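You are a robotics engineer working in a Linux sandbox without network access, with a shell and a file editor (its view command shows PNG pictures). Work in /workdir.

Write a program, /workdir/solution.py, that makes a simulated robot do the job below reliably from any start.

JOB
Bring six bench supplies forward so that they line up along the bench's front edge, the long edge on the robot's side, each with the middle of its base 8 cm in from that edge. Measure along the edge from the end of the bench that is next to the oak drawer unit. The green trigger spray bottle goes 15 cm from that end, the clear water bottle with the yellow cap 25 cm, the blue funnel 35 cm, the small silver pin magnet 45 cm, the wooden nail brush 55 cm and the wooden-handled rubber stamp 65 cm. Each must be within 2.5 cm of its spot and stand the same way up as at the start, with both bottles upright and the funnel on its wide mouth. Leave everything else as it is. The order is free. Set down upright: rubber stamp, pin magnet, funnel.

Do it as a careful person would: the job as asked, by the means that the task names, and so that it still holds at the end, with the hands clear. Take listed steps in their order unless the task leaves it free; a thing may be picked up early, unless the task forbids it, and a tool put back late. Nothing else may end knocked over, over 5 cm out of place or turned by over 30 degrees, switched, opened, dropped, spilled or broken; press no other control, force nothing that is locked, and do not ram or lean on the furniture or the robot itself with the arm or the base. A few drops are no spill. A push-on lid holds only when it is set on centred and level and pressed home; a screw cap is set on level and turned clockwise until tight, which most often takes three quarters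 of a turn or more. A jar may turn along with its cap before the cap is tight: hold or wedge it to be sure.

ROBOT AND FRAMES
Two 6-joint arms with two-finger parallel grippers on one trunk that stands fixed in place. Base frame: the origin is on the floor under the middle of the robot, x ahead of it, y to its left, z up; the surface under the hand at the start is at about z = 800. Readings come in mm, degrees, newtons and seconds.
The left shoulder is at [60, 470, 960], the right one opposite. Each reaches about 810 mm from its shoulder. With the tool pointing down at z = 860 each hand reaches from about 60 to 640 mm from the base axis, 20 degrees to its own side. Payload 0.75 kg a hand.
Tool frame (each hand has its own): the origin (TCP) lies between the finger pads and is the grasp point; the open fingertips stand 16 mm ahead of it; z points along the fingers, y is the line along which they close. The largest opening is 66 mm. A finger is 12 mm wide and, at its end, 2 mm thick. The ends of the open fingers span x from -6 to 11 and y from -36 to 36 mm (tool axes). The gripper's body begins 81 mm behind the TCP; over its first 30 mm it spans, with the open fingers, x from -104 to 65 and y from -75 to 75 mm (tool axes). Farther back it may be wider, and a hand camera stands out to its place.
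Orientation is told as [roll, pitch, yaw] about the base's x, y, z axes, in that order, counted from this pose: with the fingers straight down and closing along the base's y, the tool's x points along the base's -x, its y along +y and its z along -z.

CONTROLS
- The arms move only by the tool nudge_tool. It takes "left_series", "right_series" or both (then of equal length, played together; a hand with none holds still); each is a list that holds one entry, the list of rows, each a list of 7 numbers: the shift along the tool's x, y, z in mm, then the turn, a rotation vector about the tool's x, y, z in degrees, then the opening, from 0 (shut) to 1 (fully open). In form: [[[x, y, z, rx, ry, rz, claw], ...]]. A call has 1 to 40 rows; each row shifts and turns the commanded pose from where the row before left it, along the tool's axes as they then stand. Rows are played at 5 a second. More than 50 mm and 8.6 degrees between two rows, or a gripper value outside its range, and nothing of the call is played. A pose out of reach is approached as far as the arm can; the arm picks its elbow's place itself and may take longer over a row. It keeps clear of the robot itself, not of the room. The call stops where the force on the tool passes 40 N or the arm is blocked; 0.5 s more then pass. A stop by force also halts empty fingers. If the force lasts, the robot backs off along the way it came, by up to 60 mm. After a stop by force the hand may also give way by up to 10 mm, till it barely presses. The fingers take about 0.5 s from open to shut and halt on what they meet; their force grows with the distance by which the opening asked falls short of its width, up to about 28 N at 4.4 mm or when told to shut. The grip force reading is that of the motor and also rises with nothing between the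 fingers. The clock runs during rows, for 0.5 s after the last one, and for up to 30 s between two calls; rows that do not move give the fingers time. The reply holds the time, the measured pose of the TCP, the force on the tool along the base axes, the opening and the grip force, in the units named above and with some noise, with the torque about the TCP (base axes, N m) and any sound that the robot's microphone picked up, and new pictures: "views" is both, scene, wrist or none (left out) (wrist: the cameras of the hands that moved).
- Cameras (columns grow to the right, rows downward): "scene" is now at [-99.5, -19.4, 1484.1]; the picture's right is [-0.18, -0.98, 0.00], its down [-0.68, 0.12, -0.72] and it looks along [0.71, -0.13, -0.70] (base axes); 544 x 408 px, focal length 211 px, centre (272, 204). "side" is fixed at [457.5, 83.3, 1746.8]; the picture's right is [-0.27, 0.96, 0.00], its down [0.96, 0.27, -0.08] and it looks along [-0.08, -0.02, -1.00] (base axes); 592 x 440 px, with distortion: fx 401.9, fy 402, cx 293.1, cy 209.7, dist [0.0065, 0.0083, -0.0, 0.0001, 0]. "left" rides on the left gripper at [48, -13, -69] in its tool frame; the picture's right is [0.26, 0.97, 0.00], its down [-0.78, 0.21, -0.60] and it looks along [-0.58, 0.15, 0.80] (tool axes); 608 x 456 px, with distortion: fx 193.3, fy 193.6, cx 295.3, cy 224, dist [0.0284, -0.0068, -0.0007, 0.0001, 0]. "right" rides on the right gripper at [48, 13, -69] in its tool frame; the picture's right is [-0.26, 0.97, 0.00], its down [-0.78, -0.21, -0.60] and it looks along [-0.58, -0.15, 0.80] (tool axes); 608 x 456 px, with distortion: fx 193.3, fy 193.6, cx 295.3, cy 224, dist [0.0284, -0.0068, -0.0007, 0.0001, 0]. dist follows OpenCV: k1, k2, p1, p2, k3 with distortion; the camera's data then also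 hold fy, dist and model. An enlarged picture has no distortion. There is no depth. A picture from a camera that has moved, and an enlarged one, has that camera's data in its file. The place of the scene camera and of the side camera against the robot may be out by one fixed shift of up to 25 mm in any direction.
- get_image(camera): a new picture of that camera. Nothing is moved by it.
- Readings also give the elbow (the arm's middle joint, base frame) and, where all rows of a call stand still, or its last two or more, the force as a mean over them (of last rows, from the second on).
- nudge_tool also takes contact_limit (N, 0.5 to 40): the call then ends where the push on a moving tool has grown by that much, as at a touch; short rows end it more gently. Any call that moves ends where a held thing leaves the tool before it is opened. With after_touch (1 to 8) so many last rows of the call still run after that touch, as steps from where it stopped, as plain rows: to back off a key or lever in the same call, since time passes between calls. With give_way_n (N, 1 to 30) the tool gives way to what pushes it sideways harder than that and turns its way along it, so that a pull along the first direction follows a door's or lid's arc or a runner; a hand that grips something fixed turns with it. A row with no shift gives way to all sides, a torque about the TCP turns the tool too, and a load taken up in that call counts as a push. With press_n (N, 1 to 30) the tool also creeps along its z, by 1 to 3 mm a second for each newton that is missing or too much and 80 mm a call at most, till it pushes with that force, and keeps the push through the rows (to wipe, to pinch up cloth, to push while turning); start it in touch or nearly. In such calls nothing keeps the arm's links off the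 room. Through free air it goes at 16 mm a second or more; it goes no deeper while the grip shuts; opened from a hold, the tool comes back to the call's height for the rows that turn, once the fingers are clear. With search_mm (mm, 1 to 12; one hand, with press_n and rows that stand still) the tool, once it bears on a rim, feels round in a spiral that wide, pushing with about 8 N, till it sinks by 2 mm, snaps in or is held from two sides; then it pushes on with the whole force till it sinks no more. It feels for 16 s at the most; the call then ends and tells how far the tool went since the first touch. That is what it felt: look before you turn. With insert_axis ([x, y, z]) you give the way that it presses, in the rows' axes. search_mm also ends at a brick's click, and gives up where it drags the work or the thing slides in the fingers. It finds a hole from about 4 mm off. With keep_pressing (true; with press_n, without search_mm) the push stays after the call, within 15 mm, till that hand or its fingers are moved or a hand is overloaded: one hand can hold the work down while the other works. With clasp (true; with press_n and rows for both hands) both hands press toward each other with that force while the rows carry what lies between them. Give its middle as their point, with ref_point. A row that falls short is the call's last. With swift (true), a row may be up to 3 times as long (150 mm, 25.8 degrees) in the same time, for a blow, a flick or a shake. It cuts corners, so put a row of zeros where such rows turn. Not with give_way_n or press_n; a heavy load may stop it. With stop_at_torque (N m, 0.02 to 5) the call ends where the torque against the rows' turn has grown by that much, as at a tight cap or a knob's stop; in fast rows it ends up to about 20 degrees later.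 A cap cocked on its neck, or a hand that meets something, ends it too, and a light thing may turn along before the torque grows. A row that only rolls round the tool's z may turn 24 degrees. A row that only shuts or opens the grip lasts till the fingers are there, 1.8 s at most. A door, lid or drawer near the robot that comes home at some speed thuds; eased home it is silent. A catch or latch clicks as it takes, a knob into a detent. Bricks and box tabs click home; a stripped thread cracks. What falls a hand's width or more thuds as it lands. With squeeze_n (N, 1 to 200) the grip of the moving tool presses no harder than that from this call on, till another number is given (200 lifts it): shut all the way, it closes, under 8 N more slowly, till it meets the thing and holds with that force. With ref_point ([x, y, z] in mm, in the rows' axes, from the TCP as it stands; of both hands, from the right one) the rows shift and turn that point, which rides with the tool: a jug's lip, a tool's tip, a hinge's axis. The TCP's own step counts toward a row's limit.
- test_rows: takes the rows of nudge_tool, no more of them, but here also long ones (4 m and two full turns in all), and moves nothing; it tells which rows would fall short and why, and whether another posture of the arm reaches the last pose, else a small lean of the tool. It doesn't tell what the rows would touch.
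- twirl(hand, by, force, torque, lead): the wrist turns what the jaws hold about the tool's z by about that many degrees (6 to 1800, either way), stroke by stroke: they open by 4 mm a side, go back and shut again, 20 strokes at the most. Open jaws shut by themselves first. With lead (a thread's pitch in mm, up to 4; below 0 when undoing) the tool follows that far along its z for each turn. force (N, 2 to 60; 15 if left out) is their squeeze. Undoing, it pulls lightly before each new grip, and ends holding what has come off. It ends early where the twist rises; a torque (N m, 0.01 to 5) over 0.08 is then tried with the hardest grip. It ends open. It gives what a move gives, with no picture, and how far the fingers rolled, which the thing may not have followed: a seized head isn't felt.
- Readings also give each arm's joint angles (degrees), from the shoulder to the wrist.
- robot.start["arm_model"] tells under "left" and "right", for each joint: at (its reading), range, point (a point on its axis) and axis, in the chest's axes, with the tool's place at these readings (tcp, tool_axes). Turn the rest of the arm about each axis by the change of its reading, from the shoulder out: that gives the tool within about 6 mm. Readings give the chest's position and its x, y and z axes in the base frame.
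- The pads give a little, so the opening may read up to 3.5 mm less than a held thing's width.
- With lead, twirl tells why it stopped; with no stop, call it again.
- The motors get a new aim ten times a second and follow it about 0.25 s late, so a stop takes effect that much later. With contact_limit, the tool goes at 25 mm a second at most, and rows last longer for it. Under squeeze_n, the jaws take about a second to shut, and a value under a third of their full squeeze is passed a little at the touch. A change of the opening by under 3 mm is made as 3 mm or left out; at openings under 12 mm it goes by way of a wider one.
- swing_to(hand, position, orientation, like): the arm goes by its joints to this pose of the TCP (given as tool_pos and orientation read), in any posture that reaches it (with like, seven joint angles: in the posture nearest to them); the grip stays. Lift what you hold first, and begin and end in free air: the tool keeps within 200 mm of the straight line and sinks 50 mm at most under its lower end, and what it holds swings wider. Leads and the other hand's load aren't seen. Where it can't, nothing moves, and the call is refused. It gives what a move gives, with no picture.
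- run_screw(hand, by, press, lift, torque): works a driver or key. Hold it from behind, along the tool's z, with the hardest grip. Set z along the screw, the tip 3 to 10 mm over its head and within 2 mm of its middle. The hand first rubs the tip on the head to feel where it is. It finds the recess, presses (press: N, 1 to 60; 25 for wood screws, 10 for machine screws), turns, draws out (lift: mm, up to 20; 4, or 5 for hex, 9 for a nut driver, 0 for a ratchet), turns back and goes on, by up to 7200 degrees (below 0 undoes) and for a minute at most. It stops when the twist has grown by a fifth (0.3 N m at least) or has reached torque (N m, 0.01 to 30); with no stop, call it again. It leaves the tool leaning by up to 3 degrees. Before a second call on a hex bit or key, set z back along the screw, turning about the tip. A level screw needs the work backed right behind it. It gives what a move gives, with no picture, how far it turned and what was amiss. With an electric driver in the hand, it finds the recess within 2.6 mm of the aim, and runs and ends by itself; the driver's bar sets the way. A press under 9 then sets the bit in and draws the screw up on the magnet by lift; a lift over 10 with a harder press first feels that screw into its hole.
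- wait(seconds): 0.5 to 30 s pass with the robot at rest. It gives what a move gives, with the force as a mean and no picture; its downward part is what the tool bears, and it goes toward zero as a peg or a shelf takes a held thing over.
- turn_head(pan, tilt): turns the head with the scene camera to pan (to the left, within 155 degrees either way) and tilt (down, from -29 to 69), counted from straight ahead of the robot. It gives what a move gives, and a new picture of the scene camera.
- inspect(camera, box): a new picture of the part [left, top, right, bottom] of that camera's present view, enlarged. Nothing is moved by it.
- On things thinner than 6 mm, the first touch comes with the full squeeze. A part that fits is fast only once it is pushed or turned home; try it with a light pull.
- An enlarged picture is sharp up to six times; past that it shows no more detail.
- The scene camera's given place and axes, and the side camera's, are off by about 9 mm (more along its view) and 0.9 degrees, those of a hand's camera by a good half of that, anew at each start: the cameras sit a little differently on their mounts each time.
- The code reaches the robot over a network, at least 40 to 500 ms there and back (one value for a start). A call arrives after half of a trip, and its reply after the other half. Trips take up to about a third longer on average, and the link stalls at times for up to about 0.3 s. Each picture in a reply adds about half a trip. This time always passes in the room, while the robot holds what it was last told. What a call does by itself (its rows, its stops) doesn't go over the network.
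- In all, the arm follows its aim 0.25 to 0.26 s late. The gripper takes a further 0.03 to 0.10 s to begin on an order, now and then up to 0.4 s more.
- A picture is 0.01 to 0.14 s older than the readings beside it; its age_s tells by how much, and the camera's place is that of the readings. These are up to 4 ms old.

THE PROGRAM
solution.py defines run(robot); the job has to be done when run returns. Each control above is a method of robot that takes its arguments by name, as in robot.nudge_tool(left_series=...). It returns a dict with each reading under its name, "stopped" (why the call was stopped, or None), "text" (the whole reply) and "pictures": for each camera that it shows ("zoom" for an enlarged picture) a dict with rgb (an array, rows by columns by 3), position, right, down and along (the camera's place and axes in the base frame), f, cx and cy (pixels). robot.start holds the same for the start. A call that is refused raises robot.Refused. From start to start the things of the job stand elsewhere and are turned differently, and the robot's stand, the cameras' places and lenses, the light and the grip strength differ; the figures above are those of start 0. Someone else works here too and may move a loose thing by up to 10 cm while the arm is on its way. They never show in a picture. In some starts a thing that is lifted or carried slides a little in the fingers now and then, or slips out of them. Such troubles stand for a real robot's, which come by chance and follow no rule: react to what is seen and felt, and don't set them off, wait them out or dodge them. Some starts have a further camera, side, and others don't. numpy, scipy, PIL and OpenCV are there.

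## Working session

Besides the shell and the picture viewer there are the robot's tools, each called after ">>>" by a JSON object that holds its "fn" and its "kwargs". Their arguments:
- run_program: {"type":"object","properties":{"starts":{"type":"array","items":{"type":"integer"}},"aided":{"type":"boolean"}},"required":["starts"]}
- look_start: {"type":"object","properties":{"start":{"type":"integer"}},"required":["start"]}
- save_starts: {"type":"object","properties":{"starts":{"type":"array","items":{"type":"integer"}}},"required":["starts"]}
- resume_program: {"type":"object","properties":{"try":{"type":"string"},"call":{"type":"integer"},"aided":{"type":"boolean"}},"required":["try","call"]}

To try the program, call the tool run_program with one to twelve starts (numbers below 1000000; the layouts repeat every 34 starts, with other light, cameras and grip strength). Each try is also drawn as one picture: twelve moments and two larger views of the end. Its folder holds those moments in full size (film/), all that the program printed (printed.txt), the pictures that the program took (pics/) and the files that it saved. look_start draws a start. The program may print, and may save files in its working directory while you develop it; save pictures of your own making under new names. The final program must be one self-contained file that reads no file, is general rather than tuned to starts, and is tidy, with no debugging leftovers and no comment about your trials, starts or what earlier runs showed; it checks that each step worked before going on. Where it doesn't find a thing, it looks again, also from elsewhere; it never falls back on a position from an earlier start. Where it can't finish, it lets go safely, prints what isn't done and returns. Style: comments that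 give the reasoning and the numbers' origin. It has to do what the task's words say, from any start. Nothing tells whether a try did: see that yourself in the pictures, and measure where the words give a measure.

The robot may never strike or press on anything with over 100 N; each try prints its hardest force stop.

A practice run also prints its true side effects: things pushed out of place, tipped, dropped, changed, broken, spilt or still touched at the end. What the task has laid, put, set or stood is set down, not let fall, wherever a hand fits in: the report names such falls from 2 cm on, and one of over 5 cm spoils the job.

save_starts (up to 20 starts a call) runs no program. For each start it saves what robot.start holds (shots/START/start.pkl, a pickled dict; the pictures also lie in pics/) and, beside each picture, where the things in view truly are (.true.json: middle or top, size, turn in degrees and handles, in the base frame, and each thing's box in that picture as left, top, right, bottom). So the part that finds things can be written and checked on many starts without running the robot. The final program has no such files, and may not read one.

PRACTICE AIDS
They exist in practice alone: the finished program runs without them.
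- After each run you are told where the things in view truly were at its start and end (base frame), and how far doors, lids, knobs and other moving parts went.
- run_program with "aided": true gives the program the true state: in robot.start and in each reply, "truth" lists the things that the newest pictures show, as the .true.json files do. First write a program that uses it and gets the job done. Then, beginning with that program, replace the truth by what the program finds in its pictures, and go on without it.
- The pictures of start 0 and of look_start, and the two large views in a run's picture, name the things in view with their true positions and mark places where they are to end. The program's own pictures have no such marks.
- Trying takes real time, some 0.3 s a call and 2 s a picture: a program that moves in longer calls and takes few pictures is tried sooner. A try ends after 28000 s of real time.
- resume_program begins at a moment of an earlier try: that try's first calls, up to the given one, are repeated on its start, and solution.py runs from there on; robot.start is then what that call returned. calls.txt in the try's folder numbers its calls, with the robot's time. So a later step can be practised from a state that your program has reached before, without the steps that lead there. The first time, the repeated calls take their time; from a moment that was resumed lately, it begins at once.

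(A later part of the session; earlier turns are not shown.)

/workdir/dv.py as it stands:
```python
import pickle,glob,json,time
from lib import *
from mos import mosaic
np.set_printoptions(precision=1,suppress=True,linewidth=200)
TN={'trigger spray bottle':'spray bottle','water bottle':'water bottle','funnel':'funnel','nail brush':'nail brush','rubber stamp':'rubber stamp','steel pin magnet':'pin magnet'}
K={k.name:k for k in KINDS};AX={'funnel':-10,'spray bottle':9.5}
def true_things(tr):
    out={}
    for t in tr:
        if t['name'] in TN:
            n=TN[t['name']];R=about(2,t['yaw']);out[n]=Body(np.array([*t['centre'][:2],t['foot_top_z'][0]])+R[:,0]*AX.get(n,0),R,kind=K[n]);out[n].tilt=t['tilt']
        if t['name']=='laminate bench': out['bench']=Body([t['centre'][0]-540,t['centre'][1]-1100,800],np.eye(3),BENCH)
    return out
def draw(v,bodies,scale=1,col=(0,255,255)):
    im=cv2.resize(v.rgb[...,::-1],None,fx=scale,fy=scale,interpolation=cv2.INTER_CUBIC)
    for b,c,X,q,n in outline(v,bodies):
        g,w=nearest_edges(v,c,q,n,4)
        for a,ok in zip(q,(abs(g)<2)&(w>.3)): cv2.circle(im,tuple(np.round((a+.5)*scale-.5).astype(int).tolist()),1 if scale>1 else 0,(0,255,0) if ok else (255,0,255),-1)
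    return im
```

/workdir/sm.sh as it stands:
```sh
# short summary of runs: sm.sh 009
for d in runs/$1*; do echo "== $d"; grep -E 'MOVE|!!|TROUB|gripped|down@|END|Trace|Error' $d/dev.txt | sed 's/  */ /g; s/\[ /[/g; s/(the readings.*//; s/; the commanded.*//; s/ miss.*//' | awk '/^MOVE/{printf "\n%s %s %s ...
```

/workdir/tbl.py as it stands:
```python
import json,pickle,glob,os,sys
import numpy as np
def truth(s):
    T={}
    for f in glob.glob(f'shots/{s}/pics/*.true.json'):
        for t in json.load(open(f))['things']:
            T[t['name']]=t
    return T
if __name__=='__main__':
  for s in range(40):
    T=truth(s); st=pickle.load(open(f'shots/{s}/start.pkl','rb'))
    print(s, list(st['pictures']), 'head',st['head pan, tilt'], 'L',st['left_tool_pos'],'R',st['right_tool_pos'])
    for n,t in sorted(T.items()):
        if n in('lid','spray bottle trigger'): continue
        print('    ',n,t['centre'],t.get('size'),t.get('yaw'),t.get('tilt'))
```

```bash
cd /workdir && cp -r src src_025 && cat src/p1.py
```

```text
# ------------------------------------------------------------------ pictures

def likeness(logs, colour):
    """How much each pixel looks like a colour, 0 to 1, from the logarithms of red, green, blue.

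    Ratios of the channels do not change with brightness.  The limits lie between the values of
    the thing and those of the red-brown bench, with room for the cameras' colour casts.
    """
    red, green, blue = logs
    a, b = red - green, green - blue
    if colour == "blue":
        return ramp(b, -0.1, -0.3) * ramp(a, 0.05, -0.1)
    if colour == "green":
        return ramp(a, -0.05, -0.25) * ramp(b, 0, 0.15)
    if colour == "yellow":
        pale = 1 - 0.75 * ramp(green, 5.35, 5.55)       # overexposure washes the colour out
        return ramp((b - a) / pale, 0.15, 0.35) * ramp(a, -0.2, -0.05) * ramp(a, 0.5, 0.35) * ramp(green, 3.6, 4.0)
    if colour == "orange":
        return ramp(b - a, 0.05, 0.25) * ramp(a, 0, 0.1) * ramp(b, 0.35, 0.5)
    if colour == "wood":
        warm = np.maximum(ramp(b, 0.05, 0.14), 0.8 * ramp(green, 5.45, 5.53))      # or washed out
        return warm * ramp(a - b, 0.2, 0.05) * ramp(a, 0.5, 0.4) * ramp(a, -0.1, -0.03) * ramp(green, 4.2, 4.7)
    if colour == "white":
        return ramp(np.hypot(a, b), 0.25, 0.12) * ramp(green, 4.6, 5)
    if colour == "steel":
        return ramp(abs(a + b), 0.6, 0.15)      # greyer still than the sheen on the bench
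    if colour == "clear":
        return ramp(abs(a + b), 0.6, 0.3)
    if colour == "finger":
        return ramp(green, 4.9, 4.6) * np.maximum(ramp(a, 0.45, 0.3), ramp(red, 4.3, 4.0))
    bench = ramp(a, 0.3, 0.45) * ramp(a - b, -0.2, 0.0)
    if colour == "top":     # a falls by about 0.2 to the plate's front face, and again to the floor
        usual = np.median(a[bench > 0.9]) if bench.max() > 0.9 else 0.6
        return ramp(a, usual - 0.36, usual - 0.02)
    return bench


def camera_of(picture):
    axes = np.array([picture["right"], picture["down"], picture["along"]], float).T
    return Body(picture["position"], turn(vector_of(axes)))


class View:
    """A picture without distortion, from a camera that rides on a carrier at a mount.

    The riders, in the carrier's axes, move with the camera and hide what lies behind them.
    """

    def __init__(self, picture, carrier, mount=ORIGIN, riders=()):
        self.carrier, self.mount, self.riders = carrier, mount, riders
        self.rgb, self.f = np.ascontiguousarray(picture["rgb"]), picture["f"]
        self.centre = np.array([picture["cx"], picture["cy"]]) - 0.5
        if picture.get("dist") is not None:
            lens = [np.array([[self.f, 0, self.centre[0]], [0, fy, self.centre[1]], [0, 0, 1]])
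                    for fy in (picture["fy"], self.f)]
            self.rgb = cv2.undistort(self.rgb, lens[0], np.array(picture["dist"], float), None, lens[1])
        self.size = np.array(self.rgb.shape[1::-1])
        self.logs = cv2.split(np.log(cv2.GaussianBlur(self.rgb.astype(np.float32), (0, 0), 0.7) + 10))
        self.maps = {}

    @property
    def camera(self):
        return self.carrier.carry(self.mount)

    def colour(self, name):
        if name not in self.maps:
            self.maps[name] = likeness(self.logs, name)
        return self.maps[name]

    def project(self, points):
        """Pixels and depths of points of the map."""
        camera = self.camera
        c = (points - camera.p) @ camera.R
        return c[..., :2] / np.maximum(c[..., 2:], 5) * self.f + self.centre, c[..., 2]

    def on_level(self, pixels, z):
        """Where the rays through pixels meet the level z."""
        camera = self.camera
        rays = np.insert((np.asarray(pixels, float) - self.centre) / self.f, 2, 1, axis=-1) @ camera.R.T
        return camera.p + rays * (z - camera.p[2]) / np.minimum(rays[..., 2:], -1e-3)

    def pick(self, image, pixels):
        """The values of an image at pixels; those outside take the border's."""
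        at = np.clip(np.round(pixels).astype(int), 0, self.size - 1)
        return image[at[..., 1], at[..., 0]]

    def inside(self, pixels, border=5):
        return ((pixels > border) & (pixels < self.size - 1 - border)).all(-1)


def stitch(tiles):
    """One picture from enlarged tiles of the same view."""
    corners = -np.array([(tile["cx"], tile["cy"]) for tile in tiles])
    origin = corners.min(0)
    at = np.round(corners - origin).astype(int)
    h, w = tiles[0]["rgb"].shape[:2]
    rgb = np.zeros((at[:, 1].max() + h, at[:, 0].max() + w, 3), np.uint8)
    for tile, (x, y) in zip(tiles, at):
        rgb[y:y + h, x:x + w] = tile["rgb"]
    return dict(tiles[0], rgb=rgb, cx=-origin[0], cy=-origin[1])


# ------------------------------------------------------------------ fitting outlines

def render(view, bodies):
    """The parts in view, far ones first, and an image of their numbers (255: none)."""
    drawn = []
    for body in list(bodies) + [view.carrier.carry(rider) for rider in view.riders]:
        for colour, corners in body.parts:
            colour, points = colour if body in bodies else None, body.place(corners)
            pixels, depth = view.project(points)
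            if depth.min() > 8:
                hull = cv2.convexHull(pixels.astype(np.float32), returnPoints=False)[:, 0]
                drawn.append((np.inf if colour == "top" else depth.mean(), body, colour, points[hull], pixels[hull], depth[hull]))
    drawn.sort(key=lambda part: -part[0])
    labels = np.full(view.size[::-1], 255, np.uint8)
    for number, part in enumerate(drawn):
        cv2.fillConvexPoly(labels, np.round(part[4] * 8).astype(np.int32), number, 8, 3)
    return drawn, labels


def outline(view, bodies, wanted=None, step=3.0):
    """Samples of the visible outlines: (body, colour, points, pixels, outward normals) per part."""
    drawn, labels = render(view, bodies)
    found = []
    for number, (_, body, colour, points, pixels, depth) in enumerate(drawn):
        if colour is None or (wanted is not None and body not in wanted):
            continue
        sides = np.roll(pixels, -1, 0) - pixels
        lengths = np.linalg.norm(sides, axis=1)
        ends = np.r_[0, np.cumsum(lengths)]
        s = np.arange(step / 2, ends[-1], step)
        i = np.searchsorted(ends, s, "right") - 1
        j, t = (i + 1) % len(pixels), (s - ends[i]) / lengths[i]
        at = pixels[i] + sides[i] * t[:, None]
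        normals = np.c_[sides[i, 1], -sides[i, 0]] / lengths[i, None]
        t = (t / depth[j] / (t / depth[j] + (1 - t) / depth[i]))[:, None]     # perspective
        on = points[i] * (1 - t) + points[j] * t
        # An edge shows only where its own part lies inside, and nothing nearer or alike outside.
        own, masks = np.zeros(256, bool), np.zeros(256, bool)
        for other, part in enumerate(drawn):
            own[other] = part[2] == colour and part[1] is body
            masks[other] = part[2] == colour or other > number
        keep = view.inside(at) & own[view.pick(labels, at - 2 * normals)]
        for out in (2, 4):
            keep &= ~masks[view.pick(labels, at + out * normals)]
        local = (on - body.p) @ body.R
        if colour == "top":             # only the front edge and the end are edges of the bench
            keep &= (local[:, 0] < 1) | (local[:, 1] < 1)
        if colour == "finger":          # the wedge's back runs into the rest of the finger
            keep &= local[:, 2] > -45
        if keep.any():
            found.append((body, colour, on[keep], at[keep], normals[keep]))
    return found


def nearest_edges(view, colour, pixels, normals, reach):
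    """For each sample: how far out the colour ends in the picture, and how clearly (0 to 1)."""
    s = np.arange(-reach - 4, reach + 4.5)
    line = (pixels[:, None] + s[:, None] * normals[:, None]).astype(np.float32)
    like, rgb = (cv2.remap(image, line, None, cv2.INTER_LINEAR, borderMode=cv2.BORDER_REPLICATE)
                 .astype(np.float32) for image in (view.colour(colour), view.rgb))
    i, row = np.arange(3, len(s) - 3), np.arange(len(pixels))
    drop = np.clip(sum(like[:, i - k] - like[:, i + k] for k in (1, 2, 3)) / 3, 0, 1)
    slope = np.linalg.norm(rgb[:, i + 1] - rgb[:, i - 1] + (rgb[:, i + 2] - rgb[:, i - 2]) / 2, axis=2)
    merit = drop * np.sqrt(slope) * (1 - 0.4 * (s[i] / (reach + 1)) ** 2)
    best = merit[:, 1:-1].argmax(1) + 1
    for _ in range(2):      # the colour picks the edge; the steepest slope places it
        here = slope[row, best]
        best += np.where(slope[row, best + 1] > here, 1, np.where(slope[row, best - 1] > here, -1, 0))
        best = np.clip(best, 1, len(i) - 2)
    low, mid, high = (slope[row, best + k] for k in (-1, 0, 1))
    fraction = np.clip((high - low) / 2 / np.maximum(2 * mid - low - high, 1e-3), -0.7, 0.7)
    return s[i][best] + fraction, np.clip(2 * drop[row, best], 0, 1) * ramp(mid, 10, 40)


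def best_shift(view, samples, radius):
    """The shift in the picture that best lays outlines on their colours, and its mean merit."""
    if not samples:
        return np.zeros(2), 0.0
    steps = np.linspace(-radius, radius, 2 * int(min(radius / 1.5, 20)) + 1)
    shifts = np.stack(np.meshgrid(steps, steps), -1).reshape(-1, 2)
    thin = 1 + sum(len(part[3]) for part in samples) // 150
    merit, count = np.zeros(len(shifts)), 0
    for _, colour, _, pixels, normals in samples:
        at, out = pixels[::thin] + shifts[:, None], normals[::thin]
        for gap in (2, 4):
            like = view.colour(colour)
            merit += (view.pick(like, at - gap * out) - view.pick(like, at + gap * out)).sum(1)
            count += len(out)
    merit *= 1 - 0.15 * (shifts ** 2).sum(1) / radius ** 2
    return shifts[merit.argmax()], merit.max() / count


def fit(scenes, loose, reaches=(8, 5, 3, 3), shift=None, expected=None):
    """Moves the loose bodies and carriers {body: covariance} till the outlines meet the pictures.

    Each scene is a view and the bodies in it.  It is a robust Gauss-Newton fit that searches ever
    less far (reaches, px); with shift, a first step follows that shift of the picture.  Returns
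    the remaining covariances.
    """
    slots = {body: slice(6 * k, 6 * k + 6) for k, body in enumerate(loose)}
    before = [(expected or {}).get(body, body).copy() for body in loose]
    prior = np.zeros((6 * len(loose),) * 2)
    for body, slot in slots.items():
        prior[slot, slot] = np.linalg.inv(loose[body])
    normal = prior
    for reach in ((None,) if shift is not None else ()) + tuple(reaches):
        rows, gaps, weights = [], [], []
        for view, bodies in scenes:
            camera = view.camera
            wanted = None if view.carrier in slots else slots
            for body, colour, points, pixels, normals in outline(view, bodies, wanted):
                gap, weight = (nearest_edges(view, colour, pixels, normals, reach) if reach
                               else (normals @ shift, np.full(len(pixels), 0.1)))
                c = (points - camera.p) @ camera.R
                g = np.c_[normals, -(normals * c[:, :2]).sum(1) / c[:, 2]] * view.f / c[:, 2:] @ camera.R.T
                row = np.zeros((len(g), len(prior)))
                for mover, sign in ((body, 1), (view.carrier, -1)):
                    if mover in slots:
                        row[:, slots[mover]] = sign * np.c_[g, np.cross(points - mover.p, g)]
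                # Neighbouring samples err alike, so a long outline counts for less per sample.
                rows.append(row), gaps.append(gap), weights.append(weight * 8 / (len(g) + 20))
        if not rows:
            break
        A, gap, weight = np.vstack(rows), np.concatenate(gaps), np.concatenate(weights)
        pull = prior @ np.concatenate([body.offset_from(old) for body, old in zip(loose, before)])
        x = np.zeros(len(prior))
        for scale in (reach, reach / 2, max(reach / 4, 1.2)) if reach else (1e3,):
            w = weight / (1 + ((gap - A @ x) / scale) ** 2) ** 2
            normal = A.T @ (A * w[:, None]) + prior
            x = np.linalg.solve(normal, A.T @ (w * gap) - pull)
        for body, slot in slots.items():
            body.p, body.R = body.p + x[slot][:3], turn(x[slot][3:]) @ body.R
    covariance = np.linalg.inv(normal)
    return {body: covariance[slot, slot] for body, slot in slots.items()}


def agreement(view, bodies, body):
    """The share of a body's visible outline that the picture bears out, and the samples' number."""
    good = [np.zeros(0)]
    for _, colour, _, pixels, normals in outline(view, bodies, [body], 2.0):
        gap, weight = nearest_edges(view, colour, pixels, normals, 4)
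        good.append(ramp(weight, 0.1, 0.5) * ramp(abs(gap), 3.0, 1.2))
    good = np.concatenate(good)
    return good.sum() / (len(good) + 3), len(good)


def filling(view, bodies, body):
    """The shares of a body's visible area that show its own colours and bare bench; the area."""
    drawn, labels = render(view, bodies)
    own, bare, area = 0.0, 0.0, 1.0
    for number, (_, owner, colour, _, pixels, _) in enumerate(drawn):
        if owner is body and colour not in (None, "clear"):
            (x0, y0), (x1, y1) = np.maximum([pixels.min(0), pixels.max(0) + 1], 0).astype(int)
            box = np.s_[y0:y1, x0:x1]
            mask = labels[box] == number
            own += view.colour(colour)[box][mask].sum()
            bare += view.colour("bench")[box][mask].sum()
            area += mask.sum()
    return own / area, bare / area, area


# ------------------------------------------------------------------ finding the bench and the things

STANDING = spread([15, 15, 0], [0, 0, 20])      # a thing on the bench can only slide and turn
FIELD = np.array([[10, 10], [540, 900]])        # the part of the bench that the arms can reach


def find_bench(view):
    """The bench's corner next to the drawer unit, from the largest red-brown patch; or None."""
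    mask = (cv2.GaussianBlur(view.colour("top"), (0, 0), 2) > 0.55).astype(np.uint8)
    _, labels, stats, _ = cv2.connectedComponentsWithStats(cv2.morphologyEx(mask, cv2.MORPH_OPEN, np.ones((7, 7))))
    if len(stats) < 2:
        return None
    pixels = np.argwhere(labels[::2, ::2] == 1 + stats[1:, cv2.CC_STAT_AREA].argmax())[:, ::-1] * 2
    patch = view.on_level(pixels, TOP)
    corner = patch[(patch[:, 0] + patch[:, 1]).argmin()]
    ys = corner[1] + np.arange(40, 640, 30)
    xs = np.array([patch[abs(patch[:, 1] - y) < 3, 0].min(initial=1e4) for y in ys])
    yaw = np.degrees(np.median(np.arctan2(xs[:10] - xs[10:], ys[10:] - ys[:10])))
    bench = Body([corner[0], corner[1], TOP], about(2, yaw), BENCH)
    fit([(view, [bench])], {bench: spread([20, 20, 0], [0, 0, 3])}, (20, 12, 8))
    # The line found may be either edge of the plate's front face: lay both on the picture at once.
    shifts, edges = np.arange(-30, 31.0), [(0, y, z) for y in range(30, 600, 3) for z in (0, -PLATE)]
    level = np.array([view.pick(view.colour("top"), view.project(bench.place(np.add(edges, (x, 0, 0))))[0]).mean()
                      for x in shifts])
    bench.p += bench.R[:, 0] * shifts[3:-3][(level[6:] - level[:-6]).argmax()]
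    fit([(view, [bench])], {bench: spread([5, 5, 0], [0, 0, 1])}, (6, 4))
    return bench


def in_field(bench, points):
    local = ((points - bench.p) @ bench.R)[..., :2]
    return ((local > FIELD[0]) & (local < FIELD[1])).all(-1)


def cloud(things):
    """The surface points of things, and one far below the bench so that there is always one."""
    return np.vstack([[0, 0, 0]] + [thing.points for thing in things])


def gap_between(points, others):
    return cKDTree(others).query(points)[0].min()


def credit(view, others, thing):
    """0 to 1: how well a thing at this pose explains the picture; a hidden part earns little."""
    share, seen = agreement(view, others + [thing], thing)
    whole = sum(len(part[3]) for part in outline(view, [thing], step=2.0))
    own = filling(view, others + [thing], thing)[0]
    return share * ramp(own, 0.1, 0.6) * ramp(seen / max(whole, 1), 0.1, 0.55)


def colour_peaks(view, bench, kind, others, count=10):
    """Pixels where a patch like the first part of a thing lies that no other thing accounts for."""
    colour, corners = kind.parts[0]
    depth = view.project(bench.place(FIELD.mean(0) @ np.eye(2, 3)))[1]
    width = np.sort(np.ptp(corners, axis=0))[1:].mean() * view.f / max(depth, 200)
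    like, (drawn, labels) = view.colour(colour).copy(), render(view, others)
    for number, (_, _, own, *_) in enumerate(drawn):
        mask = labels == number
        like[mask] *= 1 - view.colour(own)[mask] if own else 0
    small = cv2.resize(like, None, fx=0.5, fy=0.5, interpolation=cv2.INTER_AREA)
    blob = cv2.GaussianBlur(small, (0, 0), width / 8) - cv2.GaussianBlur(small, (0, 0), width / 2.5)
    peaks = np.argwhere((blob == cv2.dilate(blob, np.ones((int(width / 3) | 1,) * 2))) & (blob > 0.05))
    peaks = peaks[np.argsort(-blob[tuple(peaks.T)])][:, ::-1] * 2 + 0.5
    return peaks[in_field(bench, view.on_level(peaks, TOP + corners[:, 2].mean()))][:count], width


def best_turn(view, others, thing):
    """Turns a thing on its spot till it covers most of its own colours and least of any other."""
    def merit(R):
        turned = Body(thing.p, R, kind=thing.kind)
        own, _, area = filling(view, others + [turned], turned)
        return area * (own - 0.5)
    thing.R = max(about(2, np.arange(0, max(thing.kind.period, 1), 12)) @ thing.R, key=merit)


def refit(view, others, thing, radius, freedom):
    """A thing as it fits best within radius pixels of where it is expected, and its credit."""
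    seen = thing.copy()
    shift = best_shift(view, outline(view, others + [seen], [seen]), radius)[0]
    fit([(view, others + [seen])], {seen: freedom}, (6, 4, 3), shift)
    return seen, credit(view, others, seen)


def sunk(view, others, thing):
    """How far below its believed place a picture clearly shows a thing that hangs in the fingers."""
    drops, credits = (0, 8, 16, 24, 32), []
    for drop in drops:
        lower = Body(thing.p - drop * UP, thing.R, kind=thing.kind)
        fit([(view, others + [lower])], {lower: spread(2.5, 1.5)}, (5, 3))
        credits.append(credit(view, others, lower))
    return drops[np.argmax(credits)] if max(credits) > max(credits[0] + 0.2, 0.4) else 0


def find_thing(view, bench, kind, others):
    """The best pose of a thing in a picture and its credit: every colour patch, at every turn."""
    peaks, width = colour_peaks(view, bench, kind, others, 25 if kind.parts[0][0] == "steel" else 8)
    middle = kind.parts[0][1].mean(0)
    guesses = []
    for peak, yaw in itertools.product(peaks, np.arange(0, max(kind.period, 1), 22.5)):
        R = bench.R @ about(2, yaw)
        thing = Body(view.on_level(peak, TOP + middle[2]) - R @ middle, R, kind=kind)
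        shift, merit = best_shift(view, outline(view, [thing]), max(width / 2.5, 6))
        guesses.append((merit, thing, shift))
    best, best_credit = None, 0.0
    for _, thing, shift in sorted(guesses, key=lambda guess: -guess[0])[:8]:
        fit([(view, others + [thing])], {thing: STANDING}, (6, 4, 3), shift)
        earned = credit(view, others, thing)
        if earned > best_credit and gap_between(thing.points, cloud(others)) > 3:
            best, best_credit = thing, earned
    if best:
        best_turn(view, others, best)
        fit([(view, others + [best])], {best: STANDING}, (4, 3))
        best_credit = credit(view, others, best)
    return best, best_credit


def find_clutter(view, bench, things):
    """Points above the parts of the bench that show neither bare wood nor one of the six things."""
    known = cv2.dilate((render(view, things)[1] < 255).astype(np.uint8), np.ones((21, 21)))
    foreign = ((cv2.GaussianBlur(view.colour("bench"), (0, 0), 2) < 0.3) & (known == 0)).astype(np.uint8)
    foreign = cv2.morphologyEx(foreign, cv2.MORPH_OPEN, np.ones((13, 13)))
    grid = bench.place(np.mgrid[20:FIELD[1, 0]:15, 20:FIELD[1, 1]:15, 0:1].reshape(3, -1).T)
    pixels = view.project(grid)[0]
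    feet = grid[view.inside(pixels) & (view.pick(foreign, pixels) > 0)]
    return np.vstack([[0, 0, 0], feet + 25 * UP, feet + 55 * UP])       # as high as the trays


def find_things(view, bench, kinds, known):
    """{kind: thing} for those found.  A second round knows which things hide or touch which."""
    found = {}
    for kind in 2 * list(kinds):
        others = list(known) + [thing for thing in found.values() if thing.kind is not kind]
        before = credit(view, others, found[kind]) if kind in found else 0
        if before < 0.8:
            thing, earned = find_thing(view, bench, kind, others)
            if earned > max(kind.least, before):
                found[kind] = thing
    return found
```

```bash
cd /workdir && cat t6.py; ls shots | wc -l
```

```text
from dv import *
import tbl,sys
class FR:
    def __init__(s,st): s.start=st
def sim(s,jit=0,seed=0):
    T=true_things(tbl.truth(s).values());st=pickle.load(open(f'shots/{s}/start.pkl','rb'))
    if len(T)<7: return print(s,'incomplete',list(T))
    arms=[Arm(FR(st),h) for h in('left','right')];b=T.pop('bench');th=list(T.values());out=[];t0=time.time()
    if jit:
        rg=np.random.default_rng(seed+s);t=th[rg.integers(6)];p=t.p.copy()
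        while 1:
            a=rg.uniform(0,6.3);t.p=p+jit*np.array([np.cos(a),np.sin(a),0])
            if gap_between(t.points,cloud([o for o in th if o is not t]))>15 and t.p[0]<720: break
        out.append('J:'+t.kind.name[:3])
    for k in range(12):
        un=[t for t in th if np.linalg.norm(t.p-spot_of(b,t.kind))>5]
        if not un: break
        m=Planner(arms,b,th,un,np.zeros((1,3)),{k:[] for k in KINDS}).next_move()
        if m is None: out.append('STUCK '+str([(t.kind.name,t.p[:2].tolist()) for t in un]));break
        t=m.thing;t.R=about(2,t.yaw+askew(t,m.grip[3])+m.way_over[-1,3]-m.grip[3]);t.p=m.place.copy()
        out.append('%s%s%s t%d %d>%d%s c%.1f'%(t.kind.name.split()[-1][:3] if 'bottle' not in t.kind.name else t.kind.name[:3],'' if np.linalg.norm(t.p-spot_of(b,t.kind))<5 else '*',m.arm.side[0].upper(),m.grip[4],m.grip[3],m.way_over[-1,3],(' HIGH' if m.way_over[0,2]-m.grip[2]>50 else '')+(' w%d>%d'%tuple(polar(m.arm.shoulder,m.way_over[[0,-1]])[:,1]) if t.kind.heavy else ''),m.cost))
    print(s,'%.0fs'%(time.time()-t0),'|'.join(out),flush=True)
if __name__=='__main__':
    for s in range(int(sys.argv[1]),int(sys.argv[2])): sim(s,int(sys.argv[3]) if len(sys.argv)>3 else 0)
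40
```

>>> {"fn": "run_program", "kwargs": {"starts": [3087,3089,3090,3092,3093,3075,3077,3088,3091]}}

```text
start 3087: the program ran to its end; ended at 401 s after 286 calls; force stops 0; side effects: none; picture: runs/026_start3087/film.png
truly, at the start (base frame, mm): nail brush middle [419.0, 117.0, 817.0], turned -90.0 degrees; laminate bench middle [810.0, 700.0, 400.0], turned -90.0 degrees; rubber stamp middle [576.0, 340.0, 839.0], turned -90.0 degrees; steel pin magnet middle [487.0, 88.0, 813.0], turned 27.0 degrees; trigger spray bottle middle [431.0, -202.0, 912.0], turned -90.0 degrees; water bottle middle [609.0, -114.0, 906.0], turned 90.0 degrees; funnel middle [650.0, 70.0, 862.0], turned -90.0 degrees; spray bottle trigger middle [431.0, -171.0, 980.0], turned to -0.0 degrees (shut 0.0, open 20.0); lid middle [609.0, -114.0, 1010.0], turned 90.0 degrees
truly, at the end (base frame, mm): nail brush middle [354.0, 145.0, 817.0], turned -101.0 degrees; laminate bench middle [810.0, 700.0, 400.0], turned -90.0 degrees; rubber stamp middle [352.0, 246.0, 839.0], turned -90.0 degrees; steel pin magnet middle [351.0, 53.0, 813.0], turned -4.0 degrees; trigger spray bottle middle [354.0, -249.0, 912.0], turned -140.0 degrees; water bottle middle [350.0, -155.0, 906.0], turned 41.0 degrees; funnel middle [343.0, -52.0, 862.0], turned -139.0 degrees; spray bottle trigger middle [377.0, -229.0, 980.0], turned to -0.0 degrees (shut 0.0, open 20.0); lid middle [350.0, -155.0, 1010.0], turned 41.0 degrees; big amethyst cluster middle [612.0, 477.0, 829.0], turned -90.0 degrees; pale amethyst middle [659.0, 459.0, 829.0], turned -90.0 degrees; long dark amethyst middle [655.0, 509.0, 824.0], turned -90.0 degrees; alabaster slab middle [659.0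, 570.0, 814.0], turned -90.0 degrees; peach stilbite on basalt middle [618.0, 632.0, 820.0], turned -90.0 degrees
truly, parts that move: spray bottle trigger turns from 0 (shut) to 20 (open) degrees: -0 at the start, -0 to -0 on the way, -0 at the end

start 3089: the program ran to its end; ended at 400 s after 258 calls; force stops 0; side effects: none; picture: runs/026_start3089/film.png
truly, at the start (base frame, mm): nail brush middle [366.0, 105.0, 817.0], turned -90.0 degrees; laminate bench middle [760.0, 700.0, 400.0], turned -90.0 degrees; rubber stamp middle [517.0, 276.0, 839.0], turned -90.0 degrees; steel pin magnet middle [449.0, 216.0, 813.0], turned 132.0 degrees; trigger spray bottle middle [580.0, -145.0, 912.0], turned -90.0 degrees; water bottle middle [500.0, -60.0, 906.0], turned -90.0 degrees; funnel middle [629.0, 129.0, 862.0], turned 90.0 degrees; lid middle [500.0, -60.0, 1010.0], turned -90.0 degrees; spray bottle trigger middle [580.0, -114.0, 980.0], turned to -0.0 degrees (shut 0.0, open 20.0); measuring jug middle [700.0, -270.0, 872.0], turned -90.0 degrees
truly, at the end (base frame, mm): nail brush middle [300.0, 148.0, 817.0], turned -90.0 degrees; laminate bench middle [760.0, 700.0, 400.0], turned -90.0 degrees; rubber stamp middle [303.0, 246.0, 839.0], turned -90.0 degrees; steel pin magnet middle [299.0, 50.0, 813.0], turned 132.0 degrees; trigger spray bottle middle [297.0, -243.0, 912.0], turned -70.0 degrees; water bottle middle [300.0, -159.0, 906.0], turned -89.0 degrees; funnel middle [309.0, -41.0, 862.0], turned 40.0 degrees; spray bottle trigger middle [287.0, -214.0, 980.0], turned to -0.0 degrees (shut 0.0, open 20.0); lid middle [300.0, -159.0, 1010.0], turned -89.0 degrees; big amethyst cluster middle [562.0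, 477.0, 829.0], turned -90.0 degrees; pale amethyst middle [609.0, 459.0, 829.0], turned -90.0 degrees; small bismuth bar middle [553.0, 549.0, 812.0], turned -90.0 degrees; long dark amethyst middle [605.0, 509.0, 824.0], turned -90.0 degrees; bismuth crystal middle [572.0, 556.0, 816.0], turned -90.0 degrees; green bismuth note middle [574.0, 570.0, 808.0], its own corners [[551.0, 593.0, 809.0], [546.0, 551.0, 808.0], [598.0, 543.0, 808.0], [596.0, 597.0, 808.0]], 100% lying open; alabaster slab middle [609.0, 570.0, 814.0], turned -90.0 degrees
truly, parts that move: spray bottle trigger turns from 0 (shut) to 20 (open) degrees: -0 at the start, -0 to -0 on the way, -0 at the end

start 3090: the program ran to its end; ended at 374 s after 244 calls; force stops 0; side effects: none; picture: runs/026_start3090/film.png
truly, at the start (base frame, mm): nail brush middle [407.0, 81.0, 817.0], turned -90.0 degrees; laminate bench middle [810.0, 800.0, 400.0], turned -90.0 degrees; rubber stamp middle [512.0, 455.0, 839.0], turned -90.0 degrees; steel pin magnet middle [490.0, 308.0, 813.0], turned -121.0 degrees; trigger spray bottle middle [426.0, -62.0, 912.0], turned -90.0 degrees; water bottle middle [548.0, -15.0, 906.0], turned -90.0 degrees; funnel middle [650.0, 170.0, 862.0], turned -90.0 degrees; spray bottle trigger middle [426.0, -31.0, 980.0], turned to -0.0 degrees (shut 0.0, open 20.0); lid middle [548.0, -15.0, 1010.0], turned -90.0 degrees; big amethyst cluster middle [612.0, 577.0, 829.0], turned -90.0 degrees
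truly, at the end (base frame, mm): nail brush middle [352.0, 249.0, 817.0], turned -90.0 degrees; laminate bench middle [810.0, 800.0, 400.0], turned -90.0 degrees; rubber stamp middle [352.0, 350.0, 839.0], turned -90.0 degrees; steel pin magnet middle [353.0, 155.0, 813.0], turned -119.0 degrees; trigger spray bottle middle [355.0, -151.0, 912.0], turned -140.0 degrees; water bottle middle [350.0, -64.0, 906.0], turned -131.0 degrees; funnel middle [362.0, 50.0, 862.0], turned -40.0 degrees; spray bottle trigger middle [379.0, -131.0, 980.0], turned to -0.0 degrees (shut 0.0, open 20.0); lid middle [350.0, -64.0, 1010.0], turned -131.0 degrees; big amethyst cluster middle [612.0, 577.0, 829.0], turned -90.0 degrees; pale amethyst middle [659.0, 559.0, 829.0], turned -90.0 degrees
truly, parts that move: spray bottle trigger turns from 0 (shut) to 20 (open) degrees: -0 at the start, -0 to -0 on the way, -0 at the end

start 3092: the program ran to its end; ended at 463 s after 272 calls; force stops 0; side effects: none; picture: runs/026_start3092/film.png
truly, at the start (base frame, mm): nail brush middle [459.0, 107.0, 817.0], turned -90.0 degrees; laminate bench middle [760.0, 700.0, 400.0], turned -90.0 degrees; rubber stamp middle [512.0, 332.0, 839.0], turned -90.0 degrees; steel pin magnet middle [382.0, 186.0, 813.0], turned -120.0 degrees; trigger spray bottle middle [584.0, -103.0, 912.0], turned -90.0 degrees; water bottle middle [500.0, -60.0, 906.0], turned -90.0 degrees; funnel middle [600.0, 70.0, 862.0], turned -90.0 degrees; lid middle [500.0, -60.0, 1010.0], turned -90.0 degrees; spray bottle trigger middle [584.0, -72.0, 980.0], turned to -0.0 degrees (shut 0.0, open 20.0); measuring jug middle [700.0, -270.0, 872.0], turned -90.0 degrees
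truly, at the end (base frame, mm): nail brush middle [302.0, 146.0, 817.0], turned -102.0 degrees; laminate bench middle [760.0, 700.0, 400.0], turned -90.0 degrees; rubber stamp middle [302.0, 246.0, 839.0], turned -90.0 degrees; steel pin magnet middle [303.0, 53.0, 813.0], turned -128.0 degrees; trigger spray bottle middle [305.0, -251.0, 912.0], turned -170.0 degrees; water bottle middle [299.0, -157.0, 906.0], turned -90.0 degrees; funnel middle [294.0, -53.0, 862.0], turned -140.0 degrees; spray bottle trigger middle [335.0, -246.0, 980.0], turned to -0.0 degrees (shut 0.0, open 20.0); lid middle [299.0, -157.0, 1010.0], turned -90.0 degrees; big amethyst cluster middle [562.0, 477.0, 829.0], turned -90.0 degrees; pale amethyst middle [609.0, 459.0, 829.0], turned -90.0 degrees; small bismuth bar middle [553.0, 549.0, 812.0], turned -90.0 degrees; long dark amethyst middle [605.0, 509.0, 824.0], turned -90.0 degrees; bismuth crystal middle [572.0, 556.0, 816.0], turned -90.0 degrees; small dark amethyst middle [633.0, 451.0, 818.0], turned -90.0 degrees; green bismuth note middle [574.0, 570.0, 808.0], its own corners [[551.0, 593.0, 809.0], [546.0, 551.0, 808.0], [598.0, 543.0, 808.0], [596.0, 598.0, 808.0]], 100% lying open
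truly, parts that move: spray bottle trigger turns from 0 (shut) to 20 (open) degrees: -0 at the start, -0 to -0 on the way, -0 at the end
Setback: the nail brush is not where it was.

start 3093: the program ran to its end; ended at 544 s after 281 calls; force stops 0; side effects: none; picture: runs/026_start3093/film.png
truly, at the start (base frame, mm): nail brush middle [437.0, 156.0, 817.0], turned -90.0 degrees; laminate bench middle [760.0, 700.0, 400.0], turned -90.0 degrees; rubber stamp middle [526.0, 202.0, 839.0], turned -90.0 degrees; steel pin magnet middle [435.0, 73.0, 813.0], turned -5.0 degrees; trigger spray bottle middle [566.0, -271.0, 912.0], turned -90.0 degrees; water bottle middle [500.0, -60.0, 906.0], turned -90.0 degrees; funnel middle [600.0, 70.0, 862.0], turned -90.0 degrees; lid middle [500.0, -60.0, 1010.0], turned -90.0 degrees; spray bottle trigger middle [566.0, -240.0, 980.0], turned to -0.0 degrees (shut 0.0, open 20.0)
truly, at the end (base frame, mm): nail brush middle [301.0, 148.0, 817.0], turned -90.0 degrees; laminate bench middle [760.0, 700.0, 400.0], turned -90.0 degrees; rubber stamp middle [304.0, 251.0, 839.0], turned -89.0 degrees; steel pin magnet middle [300.0, 52.0, 813.0], turned -6.0 degrees; trigger spray bottle middle [311.0, -254.0, 912.0], turned -169.0 degrees; water bottle middle [299.0, -157.0, 906.0], turned -110.0 degrees; funnel middle [294.0, -58.0, 862.0], turned -141.0 degrees; spray bottle trigger middle [341.0, -249.0, 980.0], turned to -0.0 degrees (shut 0.0, open 20.0); lid middle [299.0, -157.0, 1010.0], turned -110.0 degrees; big amethyst cluster middle [562.0, 477.0, 829.0], turned -90.0 degrees; pale amethyst middle [609.0, 459.0, 829.0], turned -90.0 degrees; long dark amethyst middle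 [605.0, 509.0, 824.0], turned -90.0 degrees; bismuth crystal middle [572.0, 556.0, 816.0], turned -90.0 degrees; green bismuth note middle [574.0, 570.0, 808.0], its own corners [[551.0, 593.0, 809.0], [546.0, 551.0, 808.0], [598.0, 543.0, 808.0], [596.0, 598.0, 808.0]], 100% lying open; alabaster slab middle [609.0, 570.0, 814.0], turned -90.0 degrees; peach stilbite on basalt middle [568.0, 632.0, 820.0], turned -90.0 degrees
truly, parts that move: spray bottle trigger turns from 0 (shut) to 20 (open) degrees: -0 at the start, -0 to -0 on the way, -0 at the end
Setback: the spray bottle has slid in the fingers.

start 3075: the program ran to its end; ended at 643 s after 384 calls; force stops 9, the hardest at 40 N; side effects: none; picture: runs/026_start3075/film.png
truly, at the start (base frame, mm): nail brush middle [477.0, 128.0, 817.0], turned -90.0 degrees; laminate bench middle [860.0, 750.0, 400.0], turned -90.0 degrees; rubber stamp middle [540.0, 287.0, 839.0], turned -90.0 degrees; steel pin magnet middle [530.0, 175.0, 813.0], turned 42.0 degrees; trigger spray bottle middle [505.0, -181.0, 912.0], turned -90.0 degrees; water bottle middle [600.0, -10.0, 906.0], turned -90.0 degrees; funnel middle [700.0, 120.0, 862.0], turned -90.0 degrees; spray bottle trigger middle [505.0, -150.0, 980.0], turned to -0.0 degrees (shut 0.0, open 20.0); lid middle [600.0, -10.0, 1010.0], turned -90.0 degrees
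truly, at the end (base frame, mm): nail brush middle [401.0, 202.0, 817.0], turned -119.0 degrees; laminate bench middle [860.0, 750.0, 400.0], turned -90.0 degrees; rubber stamp middle [403.0, 302.0, 839.0], turned -90.0 degrees; steel pin magnet middle [399.0, 106.0, 813.0], turned 21.0 degrees; trigger spray bottle middle [407.0, -201.0, 912.0], turned -140.0 degrees; water bottle middle [406.0, -109.0, 906.0], turned -121.0 degrees; funnel middle [394.0, -1.0, 862.0], turned -138.0 degrees; spray bottle trigger middle [430.0, -181.0, 980.0], turned to -0.0 degrees (shut 0.0, open 20.0); lid middle [406.0, -109.0, 1010.0], turned -121.0 degrees; big amethyst cluster middle [662.0, 527.0, 829.0], turned -90.0 degrees; pale amethyst middle [709.0, 509.0, 829.0], turned -90.0 degrees; long dark amethyst middle [705.0, 559.0, 824.0], turned -90.0 degrees
truly, parts that move: spray bottle trigger turns from 0 (shut) to 20 (open) degrees: -0 at the start, -0 to -0 on the way, -0 at the end
Setback: the pin magnet is not where it was.
Setback: the right arm is stopped again and again.
Setback: the right arm is stopped again and again.
Setback: the left arm is stopped again and again.

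start 3077: the program ran to its end; ended at 476 s after 317 calls; force stops 0; side effects: none; picture: runs/026_start3077/film.png
truly, at the start (base frame, mm): nail brush middle [415.0, 89.0, 817.0], turned -90.0 degrees; laminate bench middle [810.0, 800.0, 400.0], turned -90.0 degrees; rubber stamp middle [603.0, 379.0, 839.0], turned -90.0 degrees; steel pin magnet middle [518.0, 144.0, 813.0], turned 27.0 degrees; trigger spray bottle middle [447.0, -124.0, 912.0], turned -90.0 degrees; water bottle middle [619.0, 10.0, 906.0], turned 90.0 degrees; funnel middle [650.0, 170.0, 862.0], turned -90.0 degrees; spray bottle trigger middle [447.0, -93.0, 980.0], turned to -0.0 degrees (shut 0.0, open 20.0); lid middle [619.0, 10.0, 1010.0], turned 90.0 degrees
truly, at the end (base frame, mm): nail brush middle [352.0, 250.0, 817.0], turned -88.0 degrees; laminate bench middle [810.0, 800.0, 400.0], turned -90.0 degrees; rubber stamp middle [353.0, 349.0, 839.0], turned -91.0 degrees; steel pin magnet middle [350.0, 152.0, 813.0], turned 32.0 degrees; trigger spray bottle middle [348.0, -148.0, 912.0], turned -50.0 degrees; water bottle middle [348.0, -58.0, 906.0], turned 21.0 degrees; funnel middle [357.0, 47.0, 862.0], turned -45.0 degrees; spray bottle trigger middle [328.0, -125.0, 980.0], turned to -0.0 degrees (shut 0.0, open 20.0); big amethyst cluster middle [612.0, 577.0, 829.0], turned -90.0 degrees; lid middle [348.0, -58.0, 1010.0], turned 21.0 degrees; pale amethyst middle [659.0, 559.0, 829.0], turned -90.0 degrees; long dark amethyst middle [655.0, 609.0, 824.0], turned -90.0 degrees; small bismuth bar middle [603.0, 649.0, 812.0], turned -90.0 degrees; small dark amethyst middle [683.0, 551.0, 818.0], turned -90.0 degrees
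truly, parts that move: spray bottle trigger turns from 0 (shut) to 20 (open) degrees: -0 at the start, -0 to -0 on the way, -0 at the end
Setback: the pin magnet is not where it was.

start 3088: the program ran to its end; ended at 441 s after 289 calls; force stops 0; side effects: none; picture: runs/026_start3088/film.png
truly, at the start (base frame, mm): nail brush middle [481.0, 19.0, 817.0], turned -90.0 degrees; laminate bench middle [810.0, 700.0, 400.0], turned -90.0 degrees; rubber stamp middle [589.0, 298.0, 839.0], turned -90.0 degrees; steel pin magnet middle [439.0, 118.0, 813.0], turned 21.0 degrees; trigger spray bottle middle [633.0, -151.0, 912.0], turned -90.0 degrees; water bottle middle [550.0, -60.0, 906.0], turned -90.0 degrees; funnel middle [650.0, 70.0, 862.0], turned -90.0 degrees; lid middle [550.0, -60.0, 1010.0], turned -90.0 degrees; spray bottle trigger middle [633.0, -120.0, 980.0], turned to -0.0 degrees (shut 0.0, open 20.0)
truly, at the end (base frame, mm): nail brush middle [353.0, 147.0, 817.0], turned -90.0 degrees; laminate bench middle [810.0, 700.0, 400.0], turned -90.0 degrees; rubber stamp middle [353.0, 255.0, 839.0], turned -89.0 degrees; steel pin magnet middle [350.0, 52.0, 813.0], turned 22.0 degrees; trigger spray bottle middle [362.0, -251.0, 912.0], turned -169.0 degrees; water bottle middle [348.0, -164.0, 906.0], turned -89.0 degrees; funnel middle [344.0, -53.0, 862.0], turned -139.0 degrees; spray bottle trigger middle [392.0, -245.0, 980.0], turned to -0.0 degrees (shut 0.0, open 20.0); lid middle [348.0, -164.0, 1010.0], turned -89.0 degrees; big amethyst cluster middle [612.0, 477.0, 829.0], turned -90.0 degrees; pale amethyst middle [659.0, 459.0, 829.0], turned -90.0 degrees; long dark amethyst middle [655.0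, 509.0, 824.0], turned -90.0 degrees
truly, parts that move: spray bottle trigger turns from 0 (shut) to 20 (open) degrees: -0 at the start, -0 to -0 on the way, -0 at the end; ultrasonic bath timer knob turns from 0 (shut) to 270 (open) degrees: 0 at the start, 0 to 0 on the way, 0 at the end

start 3091: the program ran to its end; ended at 556 s after 307 calls; force stops 0; side effects: none; picture: runs/026_start3091/film.png
truly, at the start (base frame, mm): nail brush middle [454.0, 129.0, 817.0], turned -90.0 degrees; laminate bench middle [810.0, 800.0, 400.0], turned -90.0 degrees; rubber stamp middle [467.0, 287.0, 839.0], turned -90.0 degrees; steel pin magnet middle [603.0, 300.0, 813.0], turned -173.0 degrees; trigger spray bottle middle [618.0, -77.0, 912.0], turned -90.0 degrees; water bottle middle [550.0, 40.0, 906.0], turned -90.0 degrees; funnel middle [650.0, 170.0, 862.0], turned -90.0 degrees; lid middle [550.0, 40.0, 1010.0], turned -90.0 degrees; spray bottle trigger middle [618.0, -46.0, 980.0], turned to -0.0 degrees (shut 0.0, open 20.0); big amethyst cluster middle [612.0, 577.0, 829.0], turned -90.0 degrees; pale amethyst middle [659.0, 559.0, 829.0], turned -90.0 degrees; long dark amethyst middle [655.0, 609.0, 824.0], turned -90.0 degrees; grey and purple jasper middle [719.0, 571.0, 822.0], turned -90.0 degrees; alabaster slab middle [659.0, 670.0, 814.0], turned -90.0 degrees; measuring jug middle [750.0, -170.0, 872.0], turned -90.0 degrees
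truly, at the end (base frame, mm): nail brush middle [350.0, 250.0, 817.0], turned 39.0 degrees; laminate bench middle [810.0, 800.0, 400.0], turned -90.0 degrees; rubber stamp middle [352.0, 349.0, 839.0], turned -91.0 degrees; steel pin magnet middle [348.0, 151.0, 813.0], turned -174.0 degrees; trigger spray bottle middle [361.0, -151.0, 912.0], turned -159.0 degrees; water bottle middle [348.0, -56.0, 906.0], turned -71.0 degrees; funnel middle [341.0, 48.0, 862.0], turned -140.0 degrees; spray bottle trigger middle [389.0, -140.0, 980.0], turned to -0.0 degrees (shut 0.0, open 20.0); lid middle [348.0, -56.0, 1010.0], turned -71.0 degrees; big amethyst cluster middle [612.0, 577.0, 829.0], turned -90.0 degrees
truly, parts that move: spray bottle trigger turns from 0 (shut) to 20 (open) degrees: -0 at the start, -0 to -0 on the way, -0 at the end; ultrasonic bath timer knob turns from 0 (shut) to 270 (open) degrees: 0 at the start, 0 to 0 on the way, 0 at the end
Setback: the nail brush is not where it was.
```

```bash
cd /workdir && grep -E 'MOVE|survey|!!|TROUBLE in (follow|look)|down@|gripped' runs/026_start3075/dev.txt | sed 's/  */ /g; s/\[ /[/g; s/; the commanded.*//; s/(the readings.*//' | cut -c1-220; cat t14.py
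```

```text
survey@23 spray [184 161] water [277 340] funne [375 478] rubbe [217 635] nail [155 478] pin m [207 524] clutter 293
MOVE@31 t57 spray bottle right [472.4 -189.3 1008. 90. 30. ] -> [368.3 -205.2 1043. 40. 30. ] cost 0.8
 gripped w 23.8 miss [-0.5 0.7 -1.3]
 down@58 z -0.1 calls 2
survey@67 spray [80 145] water [277 340] funne [375 478] rubbe [217 635] nail [155 478] pin m [207 524] clutter 337
MOVE@67 t113 rubber stamp left [506.7 284.6 860. -80. 20. ] -> [369.6 299.8 874. -80. 20. ] cost 0.3
 gripped w 27.3 miss [-1.2 -0.4 -1.6]
 down@91 z 4.6 calls 3
survey@100 spray [80 145] water [277 340] funne [375 478] rubbe [82 652] nail [155 478] pin m [207 524] clutter 337
MOVE@100 t166 nail brush left [444.5 127.4 825. 80. 0. ] -> [369.3 199.8 839. 60. 0. ] cost 3.1
 gripped w 37.5 miss [0.1 0.6 -1.2]
 down@129 z -5.2 calls 4
survey@138 spray [80 145] water [277 340] funne [375 478] rubbe [82 652] nail [81 553] pin m [207 524] clutter 339
MOVE@138 t238 pin magnet left [496.4 173.7 828. -70. 10. ] -> [369.1 102.8 842. -80. 10. ] cost 0.9
 TROUBLE in look the pin magnet is not where it was
survey@159 spray [80 145] water [277 340] funne [375 478] rubbe [82 652] nail [81 553] pin m [185 474] clutter 337
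MOVE@159 t274 pin magnet left [473.7 123.2 828. -50. 10. ] -> [369.1 102.8 842. -70. 10. ] cost 0.8
 gripped w 12.7 miss [0.1 -0.5 2.3]
 down@188 z -2.2 calls 3
survey@197 spray [80 145] water [277 340] funne [375 478] rubbe [82 652] nail [81 553] pin m [78 456] clutter 337
MOVE@197 t336 funnel left [664.1 127. 900. -50. 60. ] -> [368.8 5.8 914. -100. 60. ] cost 4.5
 gripped w 14.6 miss [-0.5 -1.2 0.6]
 down@224 z 0.4 calls 3
survey@233 spray [80 145] water [277 340] funne [80 357] rubbe [82 652] nail [81 553] pin m [78 456] clutter 359
MOVE@233 t401 water bottle right [565.8 -10.4 1007. 50. 60. ] -> [368.5 -105.2 1042. -20. 60. ] cost 4.4
 gripped w 28.4 miss [-1.1 -0.2 0.8]
!! call 254 stopped in row 5 (right hand): the force on the tool passed its limit at 40 N 
!! call 255 stopped in row 7 (right hand): the force on the tool passed its limit at 40 N 
!! call 256 stopped in row 8 (right hand): the force on the tool passed its limit at 40 N 
 down@262 z 9.7 calls 6
survey@271 spray [80 145] water [276 339] funne [80 357] rubbe [82 652] nail [81 553] pin m [78 456] clutter 359
MOVE@271 t461 water bottle right [564.5 -12. 1007. 20. 70. ] -> [368.5 -105.2 1042. -30. 70. ] cost 4.8
 gripped w 27.8 miss [0.5 0. -1.7]
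!! call 290 stopped in row 6 (right hand): the force on the tool passed its limit at 40 N 
!! call 291 stopped in row 4 (right hand): the force on the tool passed its limit at 40 N 
!! call 292 stopped in row 4 (right hand): the force on the tool passed its limit at 40 N 
 down@298 z -0.4 calls 6
survey@307 spray [80 145] water [252 347] funne [80 357] rubbe [82 652] nail [81 553] pin m [78 456] clutter 353
MOVE@307 t519 water bottle left [541.3 -3.5 1007. -30. 60. ] -> [368.5 -105.2 1042. -30. 60. ] cost 3.1
 gripped w 28.9 miss [-0.8 0.2 0.9]
!! call 331 stopped in row 4 (left hand): the force on the tool passed its limit at 40 N 
!! call 332 stopped in row 5 (left hand): the force on the tool passed its limit at 40 N 
!! call 333 stopped in row 5 (left hand): the force on the tool passed its limit at 40 N 
 down@338 z 3.4 calls 5
survey@347 spray [80 145] water [237 354] funne [80 357] rubbe [82 652] nail [81 553] pin m [78 456] clutter 353
MOVE@347 t581 water bottle left [525.6 3.5 1007. -60. 60. ] -> [368.5 -105.2 1042. -80. 60. ] cost 2.8
 gripped w 28.9 miss [1.2 -0.1 2.8]
 down@375 z -0.4 calls 3
survey@384 spray [80 145] water [87 242] funne [80 357] rubbe [82 652] nail [81 553] pin m [78 456] clutter 363
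from lg import *
L,V=load(sys.argv[1]);h=sys.argv[2];sh=np.array([60,470*(1 if h=='left' else -1),960.])
D={d[0]:d for d in pickle.load(open(f'runs/{sys.argv[1]}/drives.pkl','rb'))}
for i in range(int(sys.argv[3]),int(sys.argv[4])):
    n,k,r=L[i]
    if n!='nudge_tool' or h+'_series' not in k: continue
    q=qof(r,h);p,R,pts,ax=chain(sh,q)
    print(i,len(k[h+'_series'][0]),'q',q,'st%d'%np.linalg.norm(pts[3]-sh),'F',np.array(r[h+'_wrist_force']),'z',r[h+'_tool_pos'][2],'lag',(D[i][4]-D[i][5]) if i in D else '', r['stopped'][11:18] if r['stopped'] else '')
```

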